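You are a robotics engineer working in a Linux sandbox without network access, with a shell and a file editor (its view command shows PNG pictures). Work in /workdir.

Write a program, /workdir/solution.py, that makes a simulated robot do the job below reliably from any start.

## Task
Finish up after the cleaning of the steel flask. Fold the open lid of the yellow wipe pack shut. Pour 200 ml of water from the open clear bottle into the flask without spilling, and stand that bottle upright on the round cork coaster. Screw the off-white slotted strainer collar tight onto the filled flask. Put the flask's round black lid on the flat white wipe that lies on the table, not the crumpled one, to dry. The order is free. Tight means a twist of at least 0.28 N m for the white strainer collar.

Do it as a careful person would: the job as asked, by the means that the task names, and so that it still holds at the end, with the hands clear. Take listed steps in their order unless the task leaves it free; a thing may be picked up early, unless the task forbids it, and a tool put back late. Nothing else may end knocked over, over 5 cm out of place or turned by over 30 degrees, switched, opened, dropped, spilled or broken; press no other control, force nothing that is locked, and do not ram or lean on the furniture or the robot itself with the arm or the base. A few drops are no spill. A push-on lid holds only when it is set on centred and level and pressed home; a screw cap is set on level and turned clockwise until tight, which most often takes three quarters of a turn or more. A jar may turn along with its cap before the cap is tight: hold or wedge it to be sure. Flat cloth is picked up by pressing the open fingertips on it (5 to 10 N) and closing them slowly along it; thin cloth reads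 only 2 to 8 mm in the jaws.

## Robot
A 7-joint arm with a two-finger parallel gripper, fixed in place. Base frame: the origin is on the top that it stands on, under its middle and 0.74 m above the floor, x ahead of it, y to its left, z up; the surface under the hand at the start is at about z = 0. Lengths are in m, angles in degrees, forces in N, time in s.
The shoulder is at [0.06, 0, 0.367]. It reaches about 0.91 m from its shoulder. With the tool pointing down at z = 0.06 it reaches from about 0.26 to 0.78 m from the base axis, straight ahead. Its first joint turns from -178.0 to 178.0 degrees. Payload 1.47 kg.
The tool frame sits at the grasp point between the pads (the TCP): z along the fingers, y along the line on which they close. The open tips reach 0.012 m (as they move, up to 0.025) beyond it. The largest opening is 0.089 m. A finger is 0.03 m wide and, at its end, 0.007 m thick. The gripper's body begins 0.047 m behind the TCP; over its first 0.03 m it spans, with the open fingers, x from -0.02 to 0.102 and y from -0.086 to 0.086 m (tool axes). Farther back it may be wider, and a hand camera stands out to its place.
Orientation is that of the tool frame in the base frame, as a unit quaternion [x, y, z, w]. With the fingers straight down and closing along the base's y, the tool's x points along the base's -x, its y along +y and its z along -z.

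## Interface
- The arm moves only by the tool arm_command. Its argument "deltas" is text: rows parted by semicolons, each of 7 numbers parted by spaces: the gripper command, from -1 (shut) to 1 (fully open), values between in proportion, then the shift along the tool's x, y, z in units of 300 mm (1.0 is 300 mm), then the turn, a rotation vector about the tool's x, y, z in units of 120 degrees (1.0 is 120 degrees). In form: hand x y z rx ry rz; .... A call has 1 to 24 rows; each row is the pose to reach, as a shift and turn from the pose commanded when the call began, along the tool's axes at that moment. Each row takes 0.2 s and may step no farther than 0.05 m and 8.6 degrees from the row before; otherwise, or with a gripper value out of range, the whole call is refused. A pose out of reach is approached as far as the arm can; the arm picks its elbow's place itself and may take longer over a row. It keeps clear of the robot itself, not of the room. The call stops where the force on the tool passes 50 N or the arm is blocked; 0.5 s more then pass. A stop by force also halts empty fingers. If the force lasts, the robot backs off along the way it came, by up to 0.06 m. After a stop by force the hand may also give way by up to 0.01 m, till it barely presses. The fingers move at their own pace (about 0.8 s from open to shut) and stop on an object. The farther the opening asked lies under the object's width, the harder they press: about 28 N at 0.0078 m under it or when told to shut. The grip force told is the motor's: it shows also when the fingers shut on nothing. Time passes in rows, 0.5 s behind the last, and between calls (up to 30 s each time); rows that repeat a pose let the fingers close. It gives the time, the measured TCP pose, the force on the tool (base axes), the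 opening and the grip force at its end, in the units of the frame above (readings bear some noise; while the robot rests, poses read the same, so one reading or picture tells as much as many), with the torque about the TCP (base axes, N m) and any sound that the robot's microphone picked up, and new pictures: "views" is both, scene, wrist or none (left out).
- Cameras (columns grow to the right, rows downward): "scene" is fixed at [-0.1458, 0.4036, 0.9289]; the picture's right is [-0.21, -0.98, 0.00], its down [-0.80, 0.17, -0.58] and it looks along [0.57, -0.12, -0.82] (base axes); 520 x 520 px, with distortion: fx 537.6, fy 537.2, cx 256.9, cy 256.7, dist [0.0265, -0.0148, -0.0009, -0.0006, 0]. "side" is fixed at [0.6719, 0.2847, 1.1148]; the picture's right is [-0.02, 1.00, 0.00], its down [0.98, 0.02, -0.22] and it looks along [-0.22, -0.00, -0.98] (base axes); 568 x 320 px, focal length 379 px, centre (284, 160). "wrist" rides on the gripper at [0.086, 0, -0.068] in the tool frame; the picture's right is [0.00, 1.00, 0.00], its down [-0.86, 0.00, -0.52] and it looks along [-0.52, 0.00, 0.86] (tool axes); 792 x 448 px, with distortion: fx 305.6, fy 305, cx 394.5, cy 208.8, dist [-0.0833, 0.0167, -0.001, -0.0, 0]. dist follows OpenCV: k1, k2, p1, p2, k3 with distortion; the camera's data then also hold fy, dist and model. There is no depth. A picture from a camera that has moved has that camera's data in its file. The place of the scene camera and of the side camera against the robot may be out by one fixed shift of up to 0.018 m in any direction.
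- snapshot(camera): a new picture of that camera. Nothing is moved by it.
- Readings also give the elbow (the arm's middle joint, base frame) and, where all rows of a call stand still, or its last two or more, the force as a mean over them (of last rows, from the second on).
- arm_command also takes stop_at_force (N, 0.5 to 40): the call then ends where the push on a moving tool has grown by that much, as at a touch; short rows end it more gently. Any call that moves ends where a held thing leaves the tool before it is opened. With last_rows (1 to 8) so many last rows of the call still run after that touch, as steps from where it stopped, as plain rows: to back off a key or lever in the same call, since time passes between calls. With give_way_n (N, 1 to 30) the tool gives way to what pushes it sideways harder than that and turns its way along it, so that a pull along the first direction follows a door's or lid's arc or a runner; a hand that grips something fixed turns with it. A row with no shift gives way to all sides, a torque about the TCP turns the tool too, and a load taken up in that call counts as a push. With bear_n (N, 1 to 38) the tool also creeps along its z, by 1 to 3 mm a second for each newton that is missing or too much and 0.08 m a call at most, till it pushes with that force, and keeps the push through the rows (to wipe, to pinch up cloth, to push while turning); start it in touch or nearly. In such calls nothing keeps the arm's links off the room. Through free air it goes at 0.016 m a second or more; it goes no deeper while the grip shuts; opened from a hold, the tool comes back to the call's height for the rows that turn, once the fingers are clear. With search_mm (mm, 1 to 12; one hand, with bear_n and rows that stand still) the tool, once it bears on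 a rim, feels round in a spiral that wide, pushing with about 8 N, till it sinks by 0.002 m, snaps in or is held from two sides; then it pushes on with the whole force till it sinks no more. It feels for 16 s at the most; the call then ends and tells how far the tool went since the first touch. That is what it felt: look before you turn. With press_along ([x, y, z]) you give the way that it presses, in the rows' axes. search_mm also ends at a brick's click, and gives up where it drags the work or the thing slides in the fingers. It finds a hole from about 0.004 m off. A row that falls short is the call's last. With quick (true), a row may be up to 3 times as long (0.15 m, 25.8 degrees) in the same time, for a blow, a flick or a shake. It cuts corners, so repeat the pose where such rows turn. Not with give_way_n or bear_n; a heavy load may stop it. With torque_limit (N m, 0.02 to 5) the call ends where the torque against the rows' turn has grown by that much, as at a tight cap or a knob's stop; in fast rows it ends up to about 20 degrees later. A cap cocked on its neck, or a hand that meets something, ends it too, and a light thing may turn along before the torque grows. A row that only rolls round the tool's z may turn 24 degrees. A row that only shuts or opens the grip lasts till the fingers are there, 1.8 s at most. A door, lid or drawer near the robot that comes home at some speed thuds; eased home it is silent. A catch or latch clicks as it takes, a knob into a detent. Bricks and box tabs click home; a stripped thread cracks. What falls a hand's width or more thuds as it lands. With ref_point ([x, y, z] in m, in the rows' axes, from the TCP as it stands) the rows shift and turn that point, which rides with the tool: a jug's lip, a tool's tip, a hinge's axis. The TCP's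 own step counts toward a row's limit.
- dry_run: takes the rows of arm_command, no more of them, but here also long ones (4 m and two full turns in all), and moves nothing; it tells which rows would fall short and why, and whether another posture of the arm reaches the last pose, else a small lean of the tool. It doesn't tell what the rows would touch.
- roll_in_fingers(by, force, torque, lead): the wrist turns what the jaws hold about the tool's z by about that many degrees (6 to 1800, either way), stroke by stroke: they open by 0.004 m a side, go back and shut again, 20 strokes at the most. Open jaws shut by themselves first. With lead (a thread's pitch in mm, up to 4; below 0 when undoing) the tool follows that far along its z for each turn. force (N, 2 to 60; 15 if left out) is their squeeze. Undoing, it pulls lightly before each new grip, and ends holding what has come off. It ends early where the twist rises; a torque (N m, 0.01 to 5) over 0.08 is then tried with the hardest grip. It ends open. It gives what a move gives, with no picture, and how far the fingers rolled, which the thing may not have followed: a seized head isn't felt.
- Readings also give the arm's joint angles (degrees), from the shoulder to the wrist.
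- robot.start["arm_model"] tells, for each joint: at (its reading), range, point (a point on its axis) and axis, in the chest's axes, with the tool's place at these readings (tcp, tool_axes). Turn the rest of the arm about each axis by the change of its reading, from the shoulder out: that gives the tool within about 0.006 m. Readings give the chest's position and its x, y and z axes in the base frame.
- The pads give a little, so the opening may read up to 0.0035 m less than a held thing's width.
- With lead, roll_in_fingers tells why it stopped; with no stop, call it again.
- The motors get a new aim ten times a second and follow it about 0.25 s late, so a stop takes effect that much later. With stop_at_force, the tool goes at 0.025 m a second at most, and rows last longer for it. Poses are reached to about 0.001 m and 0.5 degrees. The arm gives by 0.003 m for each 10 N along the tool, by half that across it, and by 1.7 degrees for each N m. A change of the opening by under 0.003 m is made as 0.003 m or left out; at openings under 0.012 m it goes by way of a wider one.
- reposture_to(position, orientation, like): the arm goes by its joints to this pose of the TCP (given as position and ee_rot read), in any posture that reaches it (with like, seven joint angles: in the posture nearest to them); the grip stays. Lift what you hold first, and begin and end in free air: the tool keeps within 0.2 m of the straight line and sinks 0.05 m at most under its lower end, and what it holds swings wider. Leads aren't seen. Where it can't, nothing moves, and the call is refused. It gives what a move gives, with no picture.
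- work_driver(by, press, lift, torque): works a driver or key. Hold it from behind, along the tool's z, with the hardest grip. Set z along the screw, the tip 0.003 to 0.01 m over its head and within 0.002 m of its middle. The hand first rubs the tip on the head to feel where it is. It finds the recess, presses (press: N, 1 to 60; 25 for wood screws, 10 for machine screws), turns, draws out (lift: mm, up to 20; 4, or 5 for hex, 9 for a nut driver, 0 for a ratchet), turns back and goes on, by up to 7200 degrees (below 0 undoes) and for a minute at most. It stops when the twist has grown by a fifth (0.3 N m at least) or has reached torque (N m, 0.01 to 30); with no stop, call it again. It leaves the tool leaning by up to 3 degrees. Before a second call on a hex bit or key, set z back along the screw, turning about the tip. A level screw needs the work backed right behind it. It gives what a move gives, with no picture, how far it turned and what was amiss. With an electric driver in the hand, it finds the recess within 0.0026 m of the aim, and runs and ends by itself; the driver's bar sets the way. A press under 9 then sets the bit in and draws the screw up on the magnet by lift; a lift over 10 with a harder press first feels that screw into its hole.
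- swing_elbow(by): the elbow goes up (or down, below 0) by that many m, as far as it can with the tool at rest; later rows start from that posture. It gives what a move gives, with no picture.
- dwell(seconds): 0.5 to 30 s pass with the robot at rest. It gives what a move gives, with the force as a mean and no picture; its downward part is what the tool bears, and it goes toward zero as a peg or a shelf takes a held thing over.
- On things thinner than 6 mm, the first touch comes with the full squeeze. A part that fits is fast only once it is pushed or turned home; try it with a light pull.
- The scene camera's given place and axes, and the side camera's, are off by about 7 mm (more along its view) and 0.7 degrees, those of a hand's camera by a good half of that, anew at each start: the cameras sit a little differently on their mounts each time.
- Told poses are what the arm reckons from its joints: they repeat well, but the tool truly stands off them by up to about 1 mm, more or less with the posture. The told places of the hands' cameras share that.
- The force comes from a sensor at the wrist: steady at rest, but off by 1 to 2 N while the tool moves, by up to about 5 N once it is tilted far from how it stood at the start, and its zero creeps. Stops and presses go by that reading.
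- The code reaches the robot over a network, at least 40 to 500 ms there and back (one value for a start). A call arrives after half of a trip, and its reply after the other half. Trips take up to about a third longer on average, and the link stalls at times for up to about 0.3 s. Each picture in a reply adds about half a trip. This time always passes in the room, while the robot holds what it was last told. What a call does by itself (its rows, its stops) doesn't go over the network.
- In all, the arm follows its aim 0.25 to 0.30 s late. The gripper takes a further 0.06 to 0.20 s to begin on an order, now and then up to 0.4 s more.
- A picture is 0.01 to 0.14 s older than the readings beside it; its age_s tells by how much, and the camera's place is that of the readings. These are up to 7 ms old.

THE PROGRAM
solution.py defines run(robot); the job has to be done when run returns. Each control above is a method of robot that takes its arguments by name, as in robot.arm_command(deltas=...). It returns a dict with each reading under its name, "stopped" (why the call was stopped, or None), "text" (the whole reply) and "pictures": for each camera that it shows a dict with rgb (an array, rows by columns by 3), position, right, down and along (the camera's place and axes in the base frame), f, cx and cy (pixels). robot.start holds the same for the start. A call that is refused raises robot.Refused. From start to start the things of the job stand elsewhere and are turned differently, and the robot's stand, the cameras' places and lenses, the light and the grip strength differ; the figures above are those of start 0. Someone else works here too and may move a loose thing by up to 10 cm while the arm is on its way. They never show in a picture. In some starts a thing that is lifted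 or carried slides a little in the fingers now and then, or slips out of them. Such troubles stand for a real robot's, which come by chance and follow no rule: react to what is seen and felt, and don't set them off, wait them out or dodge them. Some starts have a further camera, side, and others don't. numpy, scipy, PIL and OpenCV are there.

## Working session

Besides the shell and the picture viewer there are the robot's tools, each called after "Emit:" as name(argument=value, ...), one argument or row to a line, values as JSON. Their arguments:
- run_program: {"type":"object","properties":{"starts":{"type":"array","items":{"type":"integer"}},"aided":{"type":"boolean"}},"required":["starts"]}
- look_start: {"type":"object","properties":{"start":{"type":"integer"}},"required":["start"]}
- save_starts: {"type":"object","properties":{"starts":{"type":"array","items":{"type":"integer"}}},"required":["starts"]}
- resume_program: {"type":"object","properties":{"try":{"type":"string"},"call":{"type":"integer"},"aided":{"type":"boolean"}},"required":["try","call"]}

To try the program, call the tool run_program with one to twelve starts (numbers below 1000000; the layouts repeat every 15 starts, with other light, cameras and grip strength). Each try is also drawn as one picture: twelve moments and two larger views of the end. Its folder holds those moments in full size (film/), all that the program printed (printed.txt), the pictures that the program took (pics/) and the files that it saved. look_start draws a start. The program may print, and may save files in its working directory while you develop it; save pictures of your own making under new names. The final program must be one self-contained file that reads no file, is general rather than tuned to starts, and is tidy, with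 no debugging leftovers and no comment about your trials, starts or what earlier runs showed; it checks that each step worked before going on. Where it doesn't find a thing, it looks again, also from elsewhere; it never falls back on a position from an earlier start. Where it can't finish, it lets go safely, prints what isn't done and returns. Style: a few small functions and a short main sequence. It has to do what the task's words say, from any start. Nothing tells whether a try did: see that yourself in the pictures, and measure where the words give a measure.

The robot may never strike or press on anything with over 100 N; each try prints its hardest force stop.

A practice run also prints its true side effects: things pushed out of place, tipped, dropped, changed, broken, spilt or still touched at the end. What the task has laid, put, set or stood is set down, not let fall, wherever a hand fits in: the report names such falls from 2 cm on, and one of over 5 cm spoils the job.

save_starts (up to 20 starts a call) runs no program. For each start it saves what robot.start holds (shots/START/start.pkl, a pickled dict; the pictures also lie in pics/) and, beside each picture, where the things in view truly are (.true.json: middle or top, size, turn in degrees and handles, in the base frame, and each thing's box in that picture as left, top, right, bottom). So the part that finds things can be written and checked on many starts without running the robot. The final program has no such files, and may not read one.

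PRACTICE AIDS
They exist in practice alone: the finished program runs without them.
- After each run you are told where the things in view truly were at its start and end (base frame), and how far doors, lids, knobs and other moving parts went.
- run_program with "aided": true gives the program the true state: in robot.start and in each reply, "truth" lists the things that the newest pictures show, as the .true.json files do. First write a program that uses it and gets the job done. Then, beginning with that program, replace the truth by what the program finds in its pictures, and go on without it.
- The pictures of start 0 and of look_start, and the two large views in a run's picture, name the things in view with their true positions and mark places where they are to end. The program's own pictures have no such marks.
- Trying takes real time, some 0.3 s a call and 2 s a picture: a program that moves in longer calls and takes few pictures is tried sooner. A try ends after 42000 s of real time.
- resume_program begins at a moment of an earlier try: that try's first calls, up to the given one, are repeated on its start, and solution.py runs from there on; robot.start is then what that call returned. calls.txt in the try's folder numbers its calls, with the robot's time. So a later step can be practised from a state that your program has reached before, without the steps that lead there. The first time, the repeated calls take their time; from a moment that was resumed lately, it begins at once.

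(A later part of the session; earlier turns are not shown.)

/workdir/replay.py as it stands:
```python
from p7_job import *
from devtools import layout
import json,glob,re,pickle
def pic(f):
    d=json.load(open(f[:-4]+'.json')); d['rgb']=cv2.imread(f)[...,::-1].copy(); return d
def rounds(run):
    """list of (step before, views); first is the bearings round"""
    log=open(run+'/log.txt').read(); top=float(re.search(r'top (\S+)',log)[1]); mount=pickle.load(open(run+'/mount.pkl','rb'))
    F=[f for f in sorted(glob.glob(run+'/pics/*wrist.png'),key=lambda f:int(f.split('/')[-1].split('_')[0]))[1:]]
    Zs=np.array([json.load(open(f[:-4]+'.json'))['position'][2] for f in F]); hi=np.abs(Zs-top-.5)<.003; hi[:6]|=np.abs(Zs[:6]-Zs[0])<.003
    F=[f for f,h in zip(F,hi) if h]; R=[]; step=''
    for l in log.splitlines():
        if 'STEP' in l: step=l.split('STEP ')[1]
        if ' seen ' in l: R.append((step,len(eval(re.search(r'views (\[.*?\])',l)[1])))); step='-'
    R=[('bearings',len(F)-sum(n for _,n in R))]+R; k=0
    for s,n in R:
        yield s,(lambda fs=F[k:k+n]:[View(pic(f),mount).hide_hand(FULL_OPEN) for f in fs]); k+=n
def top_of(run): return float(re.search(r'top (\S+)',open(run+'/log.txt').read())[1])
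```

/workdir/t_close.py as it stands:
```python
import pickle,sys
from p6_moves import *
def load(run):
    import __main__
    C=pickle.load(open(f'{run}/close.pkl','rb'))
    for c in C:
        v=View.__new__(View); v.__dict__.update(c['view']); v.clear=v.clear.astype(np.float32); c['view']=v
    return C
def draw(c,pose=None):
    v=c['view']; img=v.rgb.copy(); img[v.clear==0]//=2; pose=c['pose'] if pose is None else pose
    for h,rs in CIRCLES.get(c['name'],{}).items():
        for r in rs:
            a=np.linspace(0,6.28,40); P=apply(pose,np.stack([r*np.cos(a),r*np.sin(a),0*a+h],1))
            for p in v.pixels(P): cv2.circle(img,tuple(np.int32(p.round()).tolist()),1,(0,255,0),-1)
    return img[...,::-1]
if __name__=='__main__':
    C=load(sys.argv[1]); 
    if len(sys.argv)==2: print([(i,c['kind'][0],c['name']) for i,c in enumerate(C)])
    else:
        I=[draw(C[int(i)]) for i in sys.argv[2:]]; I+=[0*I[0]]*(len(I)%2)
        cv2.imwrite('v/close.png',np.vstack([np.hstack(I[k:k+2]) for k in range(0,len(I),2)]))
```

```bash
cd /workdir && sed -n 900,1425p solution.py
```

```text
def drawn_in(poses, by):
    """The poses moved toward the robot."""
    toward = spin(Z, bearing(poses[:, :3, 3]))[:, :3, 0] * -by[:, None]
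    return shift(*toward.T) @ poses


def nudged(plans, poses, by):
    """The poses moved sideways at random, mostly by little."""
    return shift(*RNG.uniform(-by, by, (2, len(plans))) * plans.draw(0, 1)) @ poses


def leaving(plans, *skip, labels=("away", "clear", "up"), back=0.06):
    """Go on by backing off along the fingers and rising in two stages."""
    plans.go(labels[0], plans["pose"] @ shift(z=-back), FULL_OPEN, skip=skip).branch(TRIES // 2)
    raised = shift(z=plans.draw(0.02, 0.14)) @ plans["pose"]
    plans.go(labels[1], nudged(plans, raised, 0.08), FULL_OPEN).branch(TRIES // 2)
    rise = np.maximum(0.02, plans.world.top + SAFE - plans.draw(0, 0.08) - plans["pose"][:, 2, 3])
    up = drawn_in(shift(z=rise) @ plans["pose"], plans.draw(0, 0.25)) @ spin(Y, plans.draw(-10, 35))
    return plans.go(labels[2], nudged(plans, up, 0.15), FULL_OPEN)


def reaching(arm, world, goal, name, /, **notes):
    """Plans that come down to the goals at a thing; the way is sought backward from them."""
    plans = Plans(arm.model, world, arm.model.postures(goal), **notes).go("goal", goal, FULL_OPEN, skip=[name])
    leaving(plans, name, labels=("before", "over", "high"))
    plans["first_q"], plans["cost"] = plans["q"], np.zeros(len(plans))
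    plans.go("over", plans["over"], FULL_OPEN).go("before", plans["before"], FULL_OPEN)
    return plans.go("goal", plans["goal"], FULL_OPEN, skip=[name])


def grasping(arm, world, grasp, pitch):
    """Plans that take a thing from any side and lift it off; "hold" is the thing's pose in the tool frame."""
    foot = shift(*world[grasp.thing][:3, 3])
    heading = bearing(foot[:3, 3]) + RNG.uniform(-1, 1, TRIES) * (60 + pitch)
    lowest = 0.004 + finger_tip(grasp.width) * np.sin(np.radians(pitch)) + 0.015 * np.cos(np.radians(pitch))
    pose = foot @ shift(z=max(grasp.height, lowest)) @ aim(heading, pitch) @ shift(z=-0.006 * (pitch < 40))
    plans = reaching(arm, world, pose, grasp.thing, heading=heading, hold=np.linalg.inv(pose) @ foot @ spin(Z, heading))
    plans.branch(TRIES)
    return plans.go("off", shift(z=CLEARANCE) @ plans["goal"], grasp.width, skip=[grasp.thing])


def carrying(arm, world, grasp, spot, pitch):
    """Take a thing to a spot, the lower the better; the collar stops short of it, where the camera sees the flask."""
    plans, load = grasping(arm, world, grasp, pitch), dict(width=grasp.width, load=grasp.thing)
    onto, short = ("flask", 0.05) if grasp is COLLAR else (None, 0.0)
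    plans["cost"] += 0.03 * abs(pitch - grasp.pitches[0]) + 1.5 * (grasp is BY_NECK)
    lean = spin(Y, plans.draw(0, 30) * plans.draw(0, 1) * (grasp in (LID, COLLAR)))
    plans.go("lifted", nudged(plans, shift(z=plans.draw(-0.12, 0.24).clip(0)) @ plans["off"], 0.2) @ lean, **load)
    plans.keep(np.resize(np.arange(len(plans)), 2 * TRIES))
    place = shift(*spot) @ spin(Z, bearing(spot) + plans.draw(-1, 1) * plans.draw(0, 60 + pitch))
    plans["rise"] = CLEARANCE + plans.draw(-0.15, 0.2).clip(0) * plans.draw(0, 1)
    plans["down"] = place @ np.linalg.inv(plans["hold"])
    plans["above"] = shift(z=plans["rise"]) @ plans["down"]
    higher = plans.draw(-short, short).clip(short / 2)
    plans["peek"] = shift(*(place[:, :3, 0] * -short).T) @ shift(z=higher) @ plans["above"]
    via = between(plans["lifted"], plans["peek"], 0.5)
    via[:, 2, 3] = np.maximum(plans["lifted"][:, 2, 3], plans["peek"][:, 2, 3])
    plans["cost"] += 15 * (via[:, 2, 3] - plans["down"][:, 2, 3] - CLEARANCE)
    plans.go("via", nudged(plans, via, 0.25), **load).go("peek", plans["peek"], **load)
    plans.go("above", plans["above"], **load).go("down", plans["down"], skip=[onto], **load)
    plans.grasp, plans.spot, plans.world = grasp, spot, copy(world)
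    plans.world.at = {**world.at, grasp.thing: shift(*spot)}
    return leaving(plans, grasp.thing, onto)


def pouring_pose(flask, way, twist, tilt):
    """The bottle's pose when it is tilted toward way, with its lip over the flask's mouth."""
    above = np.interp(tilt, [0, 45, 55, 70, 80, 90], [0.215, 0.165, 0.05, 0.017, 0.011, 0.008])
    short = np.interp(tilt, [0, 45, 55, 70], [0.06, 0.03, 0.022, 0.006])
    lip = shift(*flask[:3, 3]) @ spin(Z, way) @ shift(-short, 0, FLASK_HEIGHT + above)
    return lip @ spin(Y, tilt) @ shift(-BOTTLE_LIP, 0, -BOTTLE_HEIGHT) @ spin(Z, twist)


def pouring(arm, world, pitch):
    """The bottle is tilted sideways, so that its weight can't turn it between the pads, and is then put back."""
    plans, load = grasping(arm, world, BY_WAIST, pitch), dict(width=BY_WAIST.width, load="bottle")
    lifted = nudged(plans, shift(z=plans.draw(0.195, 0.21)) @ plans["off"], 0.08)
    plans.go("lifted", lifted, **load).branch(TRIES)
    plans["twist"] = plans.draw(74, 84) * np.sign(plans.draw(-1, 1))
    plans["way"] = plans["heading"] + plans.draw(-120, 120) - plans["twist"]
    for tilt in (0, 45, 55, 70, 98, 70, 55, 45, 0):
        bottle = pouring_pose(world["flask"], plans["way"], plans["twist"], tilt)
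        plans.go("tilted", bottle @ np.linalg.inv(plans["hold"]), onto="flask", **load)
    for label in ("lifted", "off", "goal"):
        plans.go(label, plans[label], **load)
    return leaving(plans, "bottle")


def screwing(arm, world):
    """The open hand comes straight down over the collar till the palm lies on it."""
    foot = shift(*world["closed flask"][:3, 3])
    over_collar = foot @ shift(z=PALM_ON_COLLAR + 0.012) @ aim(bearing(foot[:3, 3]) + RNG.uniform(-30, 30, TRIES), 90.0)
    plans = reaching(arm, world, over_collar, "closed flask")
    plans["cost"] += np.abs(plans["q"][:, [2, 4, 6]]).sum(1)
    return plans


def reached_from_above(model, spots, spare):
    """Whether the hand can work on a flask that stands at each spot, with some reach to spare."""
    farther = drawn_in(shift(*spots.T), np.full(len(spots), -spare))
    goal = np.repeat(farther @ shift(z=PALM_ON_COLLAR + 0.075) @ aim(bearing(spots), 90.0), 8, 0)
    move, turn = gap(model.forward(model.postures(goal))[0], goal)
    return (np.linalg.norm(move, axis=1) + 0.002 * np.linalg.norm(turn, axis=1) < 0.001).reshape(-1, 8).any(1)


def nearer_spots(model, world):
    """A few free spots for the flask that the hand reaches from above, nearest first."""
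    spots = grid(world[world.flask()], 0.36, 0.02).reshape(-1, 3)
    free = np.minimum(world.distances(spots, [world.flask()]).min(1) - 0.03, world.lookup(world.to_clutter, spots))
    spots = spots[(free > 0.045) & (world.lookup(world.to_rim, spots) > 0.08)]
    spots = spots[reached_from_above(model, spots, 0.025)] if len(spots) else spots
    return spots[np.argsort(np.linalg.norm(spots - world[world.flask()][:3, 3], axis=1))[:12:3]]


def fingertip_path(pack, angle):
    """Where the shut fingertips go to fold the flap down: behind it, round the hinge, and over its catch."""
    behind = FLAP_LENGTH * np.cos(np.radians(max(angle, 120))) - 0.026
    start = flap_pose(pack, 0.0) @ shift(behind, 0, 0.032 - 0.015 * (angle > 130))
    arc = [shift(z=0.004) @ flap_pose(pack, turn) @ shift(0.052 if turn == 20 else 0.046)
           for turn in range(120, 10, -20)]
    return [shift(*pose[:3, 3]) for pose in [start] + arc]


def folding(arm, world):
    """Plans that lead the fingertips along their path, with the hand as upright as the arm allows."""
    path = fingertip_path(world["pack"], world.flap)
    heading, pitch = bearing(path[0][:3, 3]) + RNG.uniform(-120, 120, TRIES), RNG.uniform(55, 90, TRIES)
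    hand = aim(heading, pitch) @ shift(z=-finger_tip(0.0))
    plans = reaching(arm, world, shift(z=0.045) @ path[0] @ hand, "pack", hand=hand, pitch=pitch)
    plans["cost"] += (90 - plans["pitch"]) * 0.1
    for tip in path + [shift(z=-0.02) @ path[-1]]:
        plans.go("tip", tip @ plans["hand"], 0.0, skip=["pack"])
    return leaving(plans, "pack")


# ---------------------------------------------------------------- looking


def look_round(arm, world, turn=0.0):
    """Views of the things from all sides, with the whole round turned about the robot by turn."""
    reach = np.hypot(*world.middle[:2])
    middle, views = spin(Z, turn)[:3, :3] @ world.middle * np.clip(reach, 0.52, 0.62) / reach, []
    for lookout in LOOKOUTS:
        with suppress(Trouble):
            arm.go(arm.begin(world, looking(arm, world, middle, *lookout))["look"])
            views.append(arm.view())
    if len(views) < 3:
        raise Trouble("the arm can't get to where it sees the table")
    return views


def take_bearings(arm, world):
    """Learn how the hand's camera sits, how high the table is and where on it the things are."""
    views = look_round(arm, world)
    arm.mount = camera_mount(views)
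    for view in views:
        view.pose = view.told @ arm.mount
    world.top, world.at, world.seen = table_height(views, world.middle, world.top), {}, set()
    seek_all(world, views)


def survey(arm, world):
    """Find everything anew, from other places too if something is missing."""
    world.seen = set()
    for turn in (0.0, 22.0, -22.0):
        seek_all(world, look_round(arm, world, turn))
        needed = {"pack", "bottle", "coaster", "lid", "wipe", world.flask()}
        if needed <= world.seen and world.seen & {"collar", "closed flask"}:
            break


def get_ready(arm, world, scene):
    """From a rough guess in the scene camera's picture to a survey; the bearings are taken twice, ever closer."""
    world.middle = first_guess(scene, world.top)
    keep_within(world, world.around(world.middle, 0.35))
    with suppress(Trouble):
        arm.call("swing_elbow", by=0.15)
    for _ in range(2):
        take_bearings(arm, world)
    survey(arm, world)


def confirm(view, world, name):
    """The small shift from where a thing was thought to be to where a close view shows it."""
    expected = shift(z=-THREAD_DEPTH * (name == "closed flask" and world.twist > 0)) @ world[name]
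    if name == "pack":
        pose, score = find_pack([view], expected, 0.008, [0.0])
    else:
        pose, score = find_round([view], name, expected, 0.008, 0.0008)
    if score < STILL_THERE:
        raise Trouble(f"the {name} is not where it was")
    return shift(*(pose - expected)[:3, 3])


def look_in_hand(arm, name, hold):
    """How a thing that was taken as hold now sits in the tool's frame, and the view of what lies past it."""
    view = arm.view()
    pose, score = find_held(view, name, arm.pose @ hold)
    if score < STILL_THERE:
        raise Trouble(f"the {name} has slid too far in the fingers")
    return np.linalg.inv(arm.pose) @ pose, view.hide(apply(pose, skin(name)))


# ---------------------------------------------------------------- taking and setting down

def reach_for(arm, world, plans, name):
    """Begin the best plan and come down to its goal, as corrected by a close look; gives plan and correction."""
    plan = arm.begin(world, plans)
    arm.go(plan["over"], plan["before"])
    fix = confirm(arm.view(), world, name)
    arm.go(fix @ plan["goal"], stop_at_force=8)
    return plan, fix


def take(arm, grasp, height):
    """Shut the fingers on a thing and lift it off."""
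    arm.grip(0.0)
    if abs(arm.width - grasp.width) > 0.08 * grasp.width:
        raise Trouble(f"the fingers missed the {grasp.thing}")
    arm.held_width = arm.width
    arm.go(shift(z=height) @ arm.pose, pace=GENTLY)


def touch_down(arm, pose):
    """Lower the hand toward pose and a little beyond till it feels something; tells whether it did."""
    for _ in range(4):
        before = arm.pose[2, 3]
        arm.move(shift(z=-0.015) @ pose, pace=0.12, stop_at_force=3)
        if arm.reply["stopped"] and (arm.pose[2, 3] < pose[2, 3] + 0.005 or arm.pose[2, 3] > before - 0.001):
            return True
    return False


def set_down(arm, pose):
    if not touch_down(arm, pose):
        raise Trouble("felt nothing to set the thing on")
    arm.grip(FULL_OPEN)


def let_go(arm, world):
    """After trouble: take what is still held back the way it came, set it down, and draw the hand clear."""
    arm.rest(1.0)
    with suppress(Trouble):
        if arm.trail and arm.held_width and arm.width > 0.02:
            for pose in arm.trail[:0:-1]:
                arm.move(pose, GENTLY, stop_at_force=12)
            touch_down(arm, arm.trail[0])
    arm.grip(FULL_OPEN)
    if arm.pose[2, 3] < world.top + 0.3:
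        arm.move(arm.pose @ shift(z=-0.05), stop_at_force=15)
        with suppress(Trouble):
            plan = leaving(Plans(arm.model, world, np.tile(arm.q, (TRIES, 1))), back=0.0).best()
            arm.go(plan["clear"], plan["up"])


def carry(arm, world, grasps, spots, put=set_down):
    """Carry a thing, with the first grasp that suits, to the first of the spots that the arm reaches well."""
    options = [(grasp, spot, pitch) for grasp in grasps for spot in spots for pitch in grasp.pitches]
    plans = cheapest(lambda option: carrying(arm, world, *option), options)
    thing = plans.grasp.thing
    plan, _ = reach_for(arm, world, plans, thing)
    take(arm, plans.grasp, CLEARANCE)
    arm.go(plan["lifted"], plan["via"], plan["peek"], pace=GENTLY)
    down = plan["down"]
    if thing == "collar":
        hold, view = look_in_hand(arm, thing, plan["hold"])
        down = confirm(view, world, "flask") @ down @ plan["hold"] @ np.linalg.inv(hold)
    arm.go(shift(z=plan["rise"]) @ down, shift(z=CLEARANCE) @ down, pace=GENTLY)
    put(arm, down)
    world.note(thing, shift(*plans.spot))
    world.laid.add(thing)
    arm.go(arm.pose @ shift(z=-0.06), plan["clear"], plan["up"])


class Press:
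    """Lowers the tool onto something and presses, giving way so that the push neither drags nor tips it."""

    def __init__(self, arm, depth):
        self.arm = arm
        self.zero_force, self.zero_torque = arm.rest(1.0), arm.torque
        if not touch_down(arm, shift(z=-depth) @ arm.pose):
            raise Trouble("felt nothing to press on")

    def errors(self, load):
        """The force beyond a straight push with this load, and the tipping torque."""
        force, torque = self.arm.force - self.zero_force, self.arm.torque - self.zero_torque
        return np.array([force * (X + Y), force * Z - load * Z, torque * (X + Y)])

    def step(self, load, turn=0.0):
        """One step toward a load, with a turn about the tool's axis; gives the twist."""
        arm, (sideways, excess, tipping) = self.arm, self.errors(load)
        give = arm.model.compliance(arm.q) @ np.append(0.5 * sideways + 0.9 * excess.clip(-12, 12), 0.5 * tipping)
        goal = spin(give[3:], 180 / np.pi) @ arm.pose @ spin(Z, turn)
        goal[:3, 3] = arm.pose[:3, 3] + give[:3]
        arm.send([between(arm.pose, goal, share) for share in (0.3, 0.7, 1.0, 1.0, 1.0)])
        return arm.torque[2] - self.zero_torque[2]

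    def settle(self, load):
        """Step till the tool pushes straight with this load; tells whether it came to that."""
        for _ in range(15):
            if (np.linalg.norm(self.errors(load), axis=1) < (2.3, 2.5, 0.3)).all():
                return True
            self.step(load)
        return False

    def lift(self):
        self.settle(0.0)
        self.arm.move(shift(z=0.012) @ self.arm.pose, pace=0.5)


# ---------------------------------------------------------------- the steps of the job

def fold_flap(arm, world):
    """Push the flap over with the shut fingertips, and press harder and harder till its catch clicks."""
    plan, fix = reach_for(arm, world, folding(arm, world), "pack")
    path = [fix @ tip @ plan["hand"] for tip in fingertip_path(world["pack"], world.flap)]
    arm.grip(0.0)
    arm.sounds = ""
    arm.go(*path, pace=0.5)
    press = Press(arm, 0.012)
    for load in range(8, 45, 4):
        if "click" not in arm.sounds and arm.pose[2, 3] > path[-1][2, 3] - 0.023:
            press.step(load)
    if "click" in arm.sounds:
        world.flap = 0
    press.lift()
    arm.go(arm.pose @ shift(z=-0.03))
    arm.grip(FULL_OPEN)
    arm.go(plan["clear"], plan["up"])


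def weigh(arm):
    """Grams of the bottle between the open fingers, as a mean, since each move shifts the sensor's zero."""
    def reading():
        arm.send([shift(z=0.002) @ arm.pose, arm.pose])
        return arm.rest(0.5)[2]

    def readings(count):
        return np.mean([reading() for _ in range(count)])

    standing, empty, weights = arm.pose, [readings(3)], []
    for _ in range(3):
        take(arm, BY_WAIST, 0.012)
        weights.append(readings(6))
        set_down(arm, standing)
        arm.go(standing)
        empty.append(readings(3))
    weights = (np.convolve(empty, [0.5, 0.5], "valid") - weights) * 102
    return np.mean(weights[np.abs(weights - np.median(weights)) < 25])


def tip_bottle(arm, world, plan, weight, left):
    """Pour till the bottle is down to the weight left, watching how it sits in the hand, and put it back."""
    def pose(tilt):
        return pouring_pose(flask, plan["way"], plan["twist"], tilt) @ np.linalg.inv(hold)

    standing, flask, hold = arm.pose, world["flask"], plan["hold"]
    first, last = np.interp([weight + 60, left], *np.transpose(WEIGHT_LEFT_AT_TILT))
    take(arm, BY_WAIST, CLEARANCE)
    arm.go(plan["lifted"], pose(0), pose(45), pace=GENTLY)
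    hold, view = look_in_hand(arm, "bottle", hold)
    flask = confirm(view, world, "flask") @ flask
    arm.go(pose(55), pose(min(first, 70)), pose(first), pace=GENTLY)
    for tilt in (first, last - 1.5, last):
        hold, _ = look_in_hand(arm, "bottle", hold)
        arm.go(pose(tilt), pace=0.08)
    arm.rest(5.0)
    arm.go(*[pose(tilt) for tilt in (80, 70, 55, 45, 0) if tilt < last], plan["lifted"], pace=GENTLY)
    del arm.trail[2:]
    down = standing @ plan["hold"] @ np.linalg.inv(look_in_hand(arm, "bottle", hold)[0])
    arm.go(shift(z=CLEARANCE) @ down, pace=GENTLY)
    set_down(arm, down)
    arm.go(standing)


def pour(arm, world):
    """Weigh the bottle, pour, and weigh again; top up if the flask got too little."""
    plans = cheapest(lambda pitch: pouring(arm, world, pitch), BY_WAIST.pitches)
    plan, _ = reach_for(arm, world, plans, "bottle")
    weight = weigh(arm)
    world.full_weight = world.full_weight or weight
    for extra in (4, 7, 12):
        if world.full_weight - weight < ENOUGH:
            tip_bottle(arm, world, plan, weight, world.full_weight - DOSE - extra)
            weight = weigh(arm)
    world.poured = world.full_weight - weight
    arm.go(arm.pose @ shift(z=-0.06), plan["clear"], plan["up"])


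def bottle_to_coaster(arm, world):
    carry(arm, world, [BY_SHOULDER, BY_NECK], [world["coaster"][:3, 3] + COASTER_HEIGHT * Z])


def lid_to_wipe(arm, world):
    carry(arm, world, [LID], drawn_in(np.tile(world["wipe"], (3, 1, 1)), np.array([0.0, 0.008, 0.016]))[:, :3, 3])


def fetched_flask(arm, world):
    """Bring the flask nearer if the hand can't work on it from above; tells whether that was needed."""
    place = world[world.flask()][:3, 3]
    if reached_from_above(arm.model, place[None], 0.01)[0]:
        return False
    world.flask_home = place if world.flask_home is None else world.flask_home
    carry(arm, world, [FLASK._replace(thing=world.flask())], nearer_spots(arm.model, world))
    return True


def return_flask(arm, world):
    carry(arm, world, [FLASK._replace(thing=world.flask())], [world.flask_home])


def feel_onto_neck(arm, pose):
    """Let go of the collar only where it has sunk over the flask's neck, and not on the rim."""
    across = np.cross(pose[:3, 1], Z)
    for aside in (0.0, 0.0025, -0.0025, 0.005, -0.005):
        arm.go(shift(*aside * across + 0.018 * Z) @ pose)
        if touch_down(arm, shift(*aside * across) @ pose) and arm.pose[2, 3] < pose[2, 3] + 0.005:
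            return arm.grip(FULL_OPEN)
    raise Trouble("the collar does not go onto the neck")


def seat_collar(arm, world):
    """Set the collar on the filled flask; where the flask has to be fetched first, that takes this turn."""
    if world.poured < DOSE / 2:
        raise Trouble("the flask is not filled")
    if not fetched_flask(arm, world):
        carry(arm, world, [COLLAR], [world["flask"][:3, 3] + COLLAR_SEAT * Z], feel_onto_neck)
        world.note("closed flask", world["flask"])


def hover(arm, world, height, wrist=None):
    """Point straight down at the flask with the palm this far over the collar, and the last joint at about wrist."""
    if wrist is not None:
        by = wrist - np.degrees(arm.q[6])
        arm.send([arm.pose @ spin(Z, turn) for turn in np.linspace(0, by, int(abs(by) / 20) + 2)[1:]])
    heading = np.degrees(np.arctan2(arm.pose[1, 0], arm.pose[0, 0]))
    arm.go(world["closed flask"] @ shift(z=PALM_ON_COLLAR + height) @ aim(heading, 90.0), stop_at_force=8)


def find_axis(arm, world):
    """Look at the collar from two opposite sides, so that the errors of the two views cancel."""
    fixes = []
    for wrist in (30, -150):
        hover(arm, world, 0.072, wrist)
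        fixes.append(confirm(arm.view(), world, "closed flask"))
    world.note("closed flask", between(*fixes, 0.5) @ world["closed flask"])


def turn_collar(arm):
    """One stroke of the wrist, turning only while the palm holds the flask flat on the table; gives the twist."""
    press, snug = Press(arm, 0.015), [0.0, 0.0]
    while len(snug) < 12 and np.mean(snug[-3:]) < TIGHT + 0.04 and np.degrees(arm.q[6]) < 145 and press.settle(PUSH):
        twist = press.step(PUSH, 4.0 if snug[-1] else 12.0)
        if twist > TIGHT / 2:
            snug.append(twist)
    press.lift()
    return np.mean(snug[-3:])


def screw_collar(arm, world):
    """Turn the collar, stroke by stroke, till it is tight."""
    if not fetched_flask(arm, world):
        plan = arm.begin(world, screwing(arm, world))
        arm.go(plan["over"], plan["before"])
        for _ in range(5):
            if world.twist < TIGHT:
                find_axis(arm, world)
                hover(arm, world, 0.012)
                world.twist = turn_collar(arm)
                hover(arm, world, 0.072)
        hover(arm, world, 0.072, 0)
        arm.go(plan["over"], plan["high"])


# ---------------------------------------------------------------- the job

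def laid_on(world, name, under, tolerance):
    return name in world.laid and np.linalg.norm((world[name] - world[under])[:2, 3]) < tolerance


def flask_is_home(world):
    return world.flask_home is None or np.linalg.norm(world[world.flask()][:3, 3] - world.flask_home) < 0.04


# What is to be done, how that is done, and how it is seen to be done.
STEPS = (
    ("fold the wipe pack's lid shut", fold_flap, lambda world: world.flap == 0),
    ("pour 200 ml into the flask", pour, lambda world: world.poured >= ENOUGH),
    ("stand the bottle on the coaster", bottle_to_coaster, lambda world: laid_on(world, "bottle", "coaster", 0.013)),
    ("put the black lid on the flat wipe", lid_to_wipe, lambda world: laid_on(world, "lid", "wipe", 0.025)),
    ("set the collar on the flask", seat_collar, lambda world: "closed flask" in world.seen),
    ("screw the collar tight", screw_collar, lambda world: world.twist >= TIGHT),
    ("put the flask back", return_flask, flask_is_home),
)


def steps_left(world):
    def is_done(check):
        with suppress(Trouble):
            return check(world)

    return [(what, do) for what, do, check in STEPS if not is_done(check)]


def attempt(arm, world, what, do):
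    try:
        do(arm, world)
    except Trouble as trouble:
        print(f"Trouble ({what}): {trouble}")
        let_go(arm, world)


def run(robot):
    arm, tried = Arm(robot), []
    world = World(arm.pose[2, 3] - 0.42)
    try:
        get_ready(arm, world, View(robot.start["pictures"]["scene"]))
        while todo := [step for step in steps_left(world) if tried.count(step) < 5]:
            tried.append(todo[0])
            attempt(arm, world, *todo[0])
            survey(arm, world)
    except Trouble as trouble:
        print(f"Stopped: {trouble}")
    print(f"The flask got {world.poured:.0f} ml and its collar {world.twist:.2f} N m.")
    for what, _ in steps_left(world):
        print(f"Not done: {what}")
```

```bash
cd /workdir && head -5 runs/036_start138/calls.txt | cut -c1-300; ls runs/036_start138/pics | grep png | tr '\n' ' '; echo; awk '{ if (NR>430 && NR<620) print substr($0,1,110) }' runs/036_start138/calls.txt | grep -n -i "snapshot" | head -60
```

```text
1 1.0 s swing_elbow
2 3.3 s reposture_to
3 5.4 s reposture_to
4 7.5 s reposture_to
5 9.6 s reposture_to
000_scene.png 000_side.png 000_wrist.png 010_wrist.png 016_wrist.png 021_wrist.png 027_wrist.png 036_wrist.png 041_wrist.png 050_wrist.png 056_wrist.png 062_wrist.png 067_wrist.png 076_wrist.png 081_wrist.png 087_wrist.png 093_wrist.png 099_wrist.png 103_wrist.png 110_wrist.png 147_wrist.png 151_wrist.png 156_wrist.png 163_wrist.png 169_wrist.png 173_wrist.png 179_wrist.png 270_wrist.png 275_wrist.png 278_wrist.png 283_wrist.png 295_wrist.png 387_wrist.png 392_wrist.png 395_wrist.png 399_wrist.png 411_wrist.png 503_wrist.png 507_wrist.png 512_wrist.png 517_wrist.png 523_wrist.png 527_wrist.png 532_wrist.png 555_wrist.png 559_wrist.png 567_wrist.png 572_wrist.png 577_wrist.png 581_wrist.png 590_wrist.png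 611_wrist.png 615_wrist.png 620_wrist.png 625_wrist.png 630_wrist.png 634_wrist.png 641_wrist.png 649_wrist.png 662_wrist.png 666_wrist.png 671_wrist.png 677_wrist.png 682_wrist.png 686_wrist.png 694_wrist.png 698_wrist.png 758_wrist.png 762_wrist.png 808_wrist.png 812_wrist.png 820_wrist.png 825_wrist.png 830_wrist.png 834_wrist.png 
25:455 701.6 s snapshot
29:459 705.7 s snapshot
34:464 712.1 s snapshot
39:469 718.8 s snapshot
44:474 725.3 s snapshot
48:478 729.3 s snapshot
53:483 745.4 s snapshot
75:505 789.2 s snapshot
79:509 793.3 s snapshot
86:516 803.5 s snapshot
91:521 810.2 s snapshot
96:526 816.8 s snapshot
100:530 820.8 s snapshot
108:538 849.3 s snapshot
128:558 891.2 s snapshot
132:562 895.3 s snapshot
137:567 902.0 s snapshot
142:572 908.8 s snapshot
147:577 915.3 s snapshot
151:581 919.3 s snapshot
157:587 938.0 s snapshot
165:595 954.1 s snapshot
178:608 974.2 s snapshot
182:612 978.3 s snapshot
187:617 984.7 s snapshot
```

```bash
cd /workdir; echo ------; cat t_final.py; echo -----; cat dev_hooks.py | head -120; ls
```

```text
------
import replay,solution as S,numpy as np,pickle,types,sys
run='runs/031_start97'; R=list(replay.rounds(run))
def views(k): 
    out=[]
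    for v in R[k][1]():
        w=S.View.__new__(S.View); w.__dict__.update(v.__dict__); out.append(w)
    return out
V=views(2); m=S.camera_mount(V); print(S.gap(np.eye(4),m),S.gap(np.eye(4),pickle.load(open(run+'/mount.pkl','rb'))))
start=pickle.load(open('shots/7/start.pkl','rb')); W=S.World(.27); print(S.first_guess(S.View(start['pictures']['scene']),.27))
W.middle=np.array([.62,-.1,.27]); print(S.table_height(V,W.middle,.4)); S.seek_all(W,views(3)); print({k:W.at[k][:2,3].round(3).tolist() for k in W.seen},W.flap)
a=types.SimpleNamespace(model=S.Model(start)); print([w for w,_ in S.steps_left(W)])
print(S.folding(a,W).best()['cost']); W.flap=0
print(S.pouring(a,W,16).best()['cost'],S.carrying(a,W,S.LID,W['wipe'][:3,3],90).best()['cost'],S.nearer_spots(a.model,W))
W.laid.add('lid'); W.note('lid',W['wipe']); print([w for w,_ in S.steps_left(W)])
import t_close
c=[c for c in t_close.load(run) if c['kind']=='slide'][1]; w=S.View.__new__(S.View); w.__dict__.update(c['view'].__dict__); print(S.find_held(w,c['name'],c['pose'])[1])
c=[c for c in t_close.load(run) if c['name']=='closed flask'][-1]; W.note('closed flask',c['pose']); W.twist=.35; print(S.confirm(c['view'],W,'closed flask')[:3,3])
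-----
import sys,time,pickle,traceback
np.set_printoptions(suppress=True,precision=3,linewidth=200)
LOG=open('log.txt','w'); ARM=[None]; CLOSE=[]; T0=time.time()
def log(*a):
    print('%5.0f'%(ARM[0].reply['t'] if ARM[0] else 0),'#%d'%N[0],*a,file=LOG,flush=True)
N=[0]
def wrap(name,after,owner=None):
    f=getattr(owner,name) if owner else globals()[name]
    def g(*a,**k):
        r=f(*a,**k); after(r,*a,**k); return r
    if owner: setattr(owner,name,g)
    else: globals()[name]=g
def _read(r,arm,reply):
    ARM[0]=arm; N[0]+=1
    if reply.get('heard') or (reply.get('stopped') and 'as was asked' not in reply['stopped']) or 'short' in reply.get('text',''): log('  reply',reply.get('heard'),reply.get('stopped'),'F',arm.force,'w',arm.width,('SHORT '+reply['text'][max(0,reply['text'].index('short')-100):][:260].replace('\n',' ')) if 'short' in reply.get('text','') else '')
wrap('read',_read,Arm)
def _view(r,arm): N[0]+=1; r.n=N[0]; r.tool=arm.pose
wrap('view',_view,Arm)
def _fr(r,views,name,foot,reach,cell,*a,**k):
    if not k.get('circles') and cell!=0.0007: log('  find',name,len(views),'reach',reach,'score %.2f'%r[1],r[0][:3,3],'d',((r[0]-foot)[:3,3]*1e3).round(1) if reach<.1 else '')
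wrap('find_round',_fr)
wrap('find_pack',lambda r,views,near,reach,turns: log('  pack',len(views),'%.2f'%r[1],r[0][:3,3],((r[0]-near)[:3,3]*1e3).round(1)) if reach<.05 else 0)
_confirm=confirm
def confirm(view,world,name):
    CLOSE.append(dict(kind='confirm',view=view,name=name,pose=world.at.get(name))); return _confirm(view,world,name)
_held=find_held
def find_held(view,name,pose):
    CLOSE.append(dict(kind='slide',view=copy(view),name=name,pose=pose)); CLOSE[-1]['view'].clear=view.clear.copy()
    r,sc=_held(view,name,pose); m,t=gap(np.eye(4),np.linalg.inv(pose)@r); top=(np.linalg.inv(pose)@r@(0,0,PROFILES[name][0][0],1))[:3]-(0,0,PROFILES[name][0][0])
    log('  slide',name,'foot',(m*1e3).round(1),'top',(top*1e3).round(1),'swing %.1f'%t[1],'score %.2f'%sc,'tilt %.2f'%np.degrees(np.arccos(r[2,2].clip(-1,1)))); HOLD[0]=np.linalg.inv(ARM[0].pose)@r; return r,sc
HOLD=[None]
_rest=Arm.rest
def rest(arm,seconds):
    r=_rest(arm,seconds)
    if seconds==5.0:
        log('  pour end: tilt by hold %.2f'%np.degrees(np.arccos((arm.pose@HOLD[0])[2,2])),'T',arm.torque,'F',arm.force)
    return r
Arm.rest=rest
wrap('take_bearings',lambda r,arm,w: (log('top %.4f'%w.top,'middle',w.middle,'mount',gap(np.eye(4),arm.mount)),pickle.dump(arm.mount,open('mount.pkl','wb'))))
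def _seek(r,w,views):
    log('seen',{n:w.at[n][:2,3].round(4).tolist() for n in sorted(w.seen)},'flap',w.flap,'views',[v.n for v in views],'real %.0f'%(time.time()-T0))
    cv2.imwrite('map%04d.png'%N[0],np.uint8((w.to_rim>0)*100+(w.to_clutter==0)*155-w.wipe*50)[::-1,::-1])
wrap('seek_all',_seek)
wrap('weigh',lambda r,arm: log('WEIGHT %.1f'%r))
_tip=tip_bottle
def tip_bottle(arm,world,plan,weight,left):
    log('TIP from %.1f to %.1f tilt %.2f'%(weight,left,np.interp(left,*np.transpose(WEIGHT_LEFT_AT_TILT))),'twist %.0f'%plan['twist']); return _tip(arm,world,plan,weight,left)
def _begin(r,arm,world,plans):
    if 'look' not in r: log('plan n',len(plans),'cost %.1f'%r['cost'],'pitch %.0f'%np.degrees(np.arcsin(-r['goal'][2,2].clip(-1,1))),'h %.2f'%(r['via']-r['down'])[2,3] if 'via' in r else '','q',np.degrees(r['first_q']).round(),'real %.0f'%(time.time()-T0))
wrap('begin',_begin,Arm)
wrap('take',lambda r,arm,g,h: log('  took',g.thing,'w',arm.width,'ff',arm.reply['finger_force']) if h>.02 else 0)
_go=Arm.go
def go(arm,*goals,**k):
    try: _go(arm,*goals,**k)
    finally:
        if arm.held_width and abs(arm.width/arm.held_width-1)>.012: log('  WIDTH',arm.held_width,'->',arm.width)
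Arm.go=go
wrap('touch_down',lambda r,arm,pose: log('  touch',r,'dz %.1f'%((arm.pose-pose)[2,3]*1e3),'z %.4f'%arm.pose[2,3],'F',arm.force))
wrap('step',lambda r,p,load,turn=0,**k: log('   press',load,turn,'j7 %.0f'%np.degrees(p.arm.q[6]),p.arm.pose[:3,3].round(4).tolist(),'F',(p.arm.force-p.zero_force).round(1),'T',(p.arm.torque-p.zero_torque).round(2),'tilt',(np.degrees(p.arm.pose[:2,2])).round(1),'STOP' if p.arm.reply['stopped'] else ''),Press)
wrap('turn_collar',lambda r,*a: log('TWIST %.2f'%r))
_letgo=let_go
def let_go(arm,world):
    log('TROUBLE',sys.exc_info()[1],[f.name+':'+str(f.lineno) for f in traceback.extract_tb(sys.exc_info()[2])[2:]]); _letgo(arm,world)
def _step(what,do):
    def g(arm,world):
        log('STEP',what); do(arm,world); g.w=world
        if do.__name__=='pour': print('poured %.0f of %.0f'%(world.poured,world.full_weight))
        if do.__name__=='screw_collar': print('twist %.2f'%world.twist)
    return g
STEPS=tuple((w,_step(w,d),c) for w,d,c in STEPS)
_run=run
def run(robot):
    try: _run(robot)
    finally:
        log('END real %.0f'%(time.time()-T0))
        for c in CLOSE: c['view']=dict(vars(c['view']),clear=c['view'].clear>0)
        pickle.dump(CLOSE,open('close.pkl','wb'))
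__pycache__
base.py
build.py
core.py
data.py
dev_exp.py
dev_hooks.py
dev_res.py
devtools.py
fitik.py
handview.py
kin.py
lint.py
liq.py
lv.py
lv_data.py
mont.py
old
old_see.py
ortho.py
p1_motion.py
p2_plan.py
p3_arm.py
p4_see.py
p5_find.py
p6_moves.py
p7_job.py
pics
plate.py
plot.py
replay.py
runs
shots
showlog.py
solution.py
spheres.py
start0
t_106.py
t_107.py
t_109.py
t_109b.py
t_bundle.py
t_bundle2.py
t_cal.py
t_cal2.py
t_cf.py
t_close.py
t_comp.py
t_cov.py
t_cp.py
t_dbg.py
t_f.py
t_final.py
t_first.py
t_flap.py
t_geo.py
t_h.py
t_h2.py
t_held.py
t_j.py
t_l.py
t_lay.py
t_lid.py
t_m.py
t_m106.py
t_mask.py
t_moved.py
t_o.py
t_pc.py
t_plan.py
t_pp.py
t_prof.py
t_r.py
t_replay.py
t_riv.py
t_sc.py
t_sl.py
t_table.py
t_wipe.py
t_wipe2.py
truth.py
v
```

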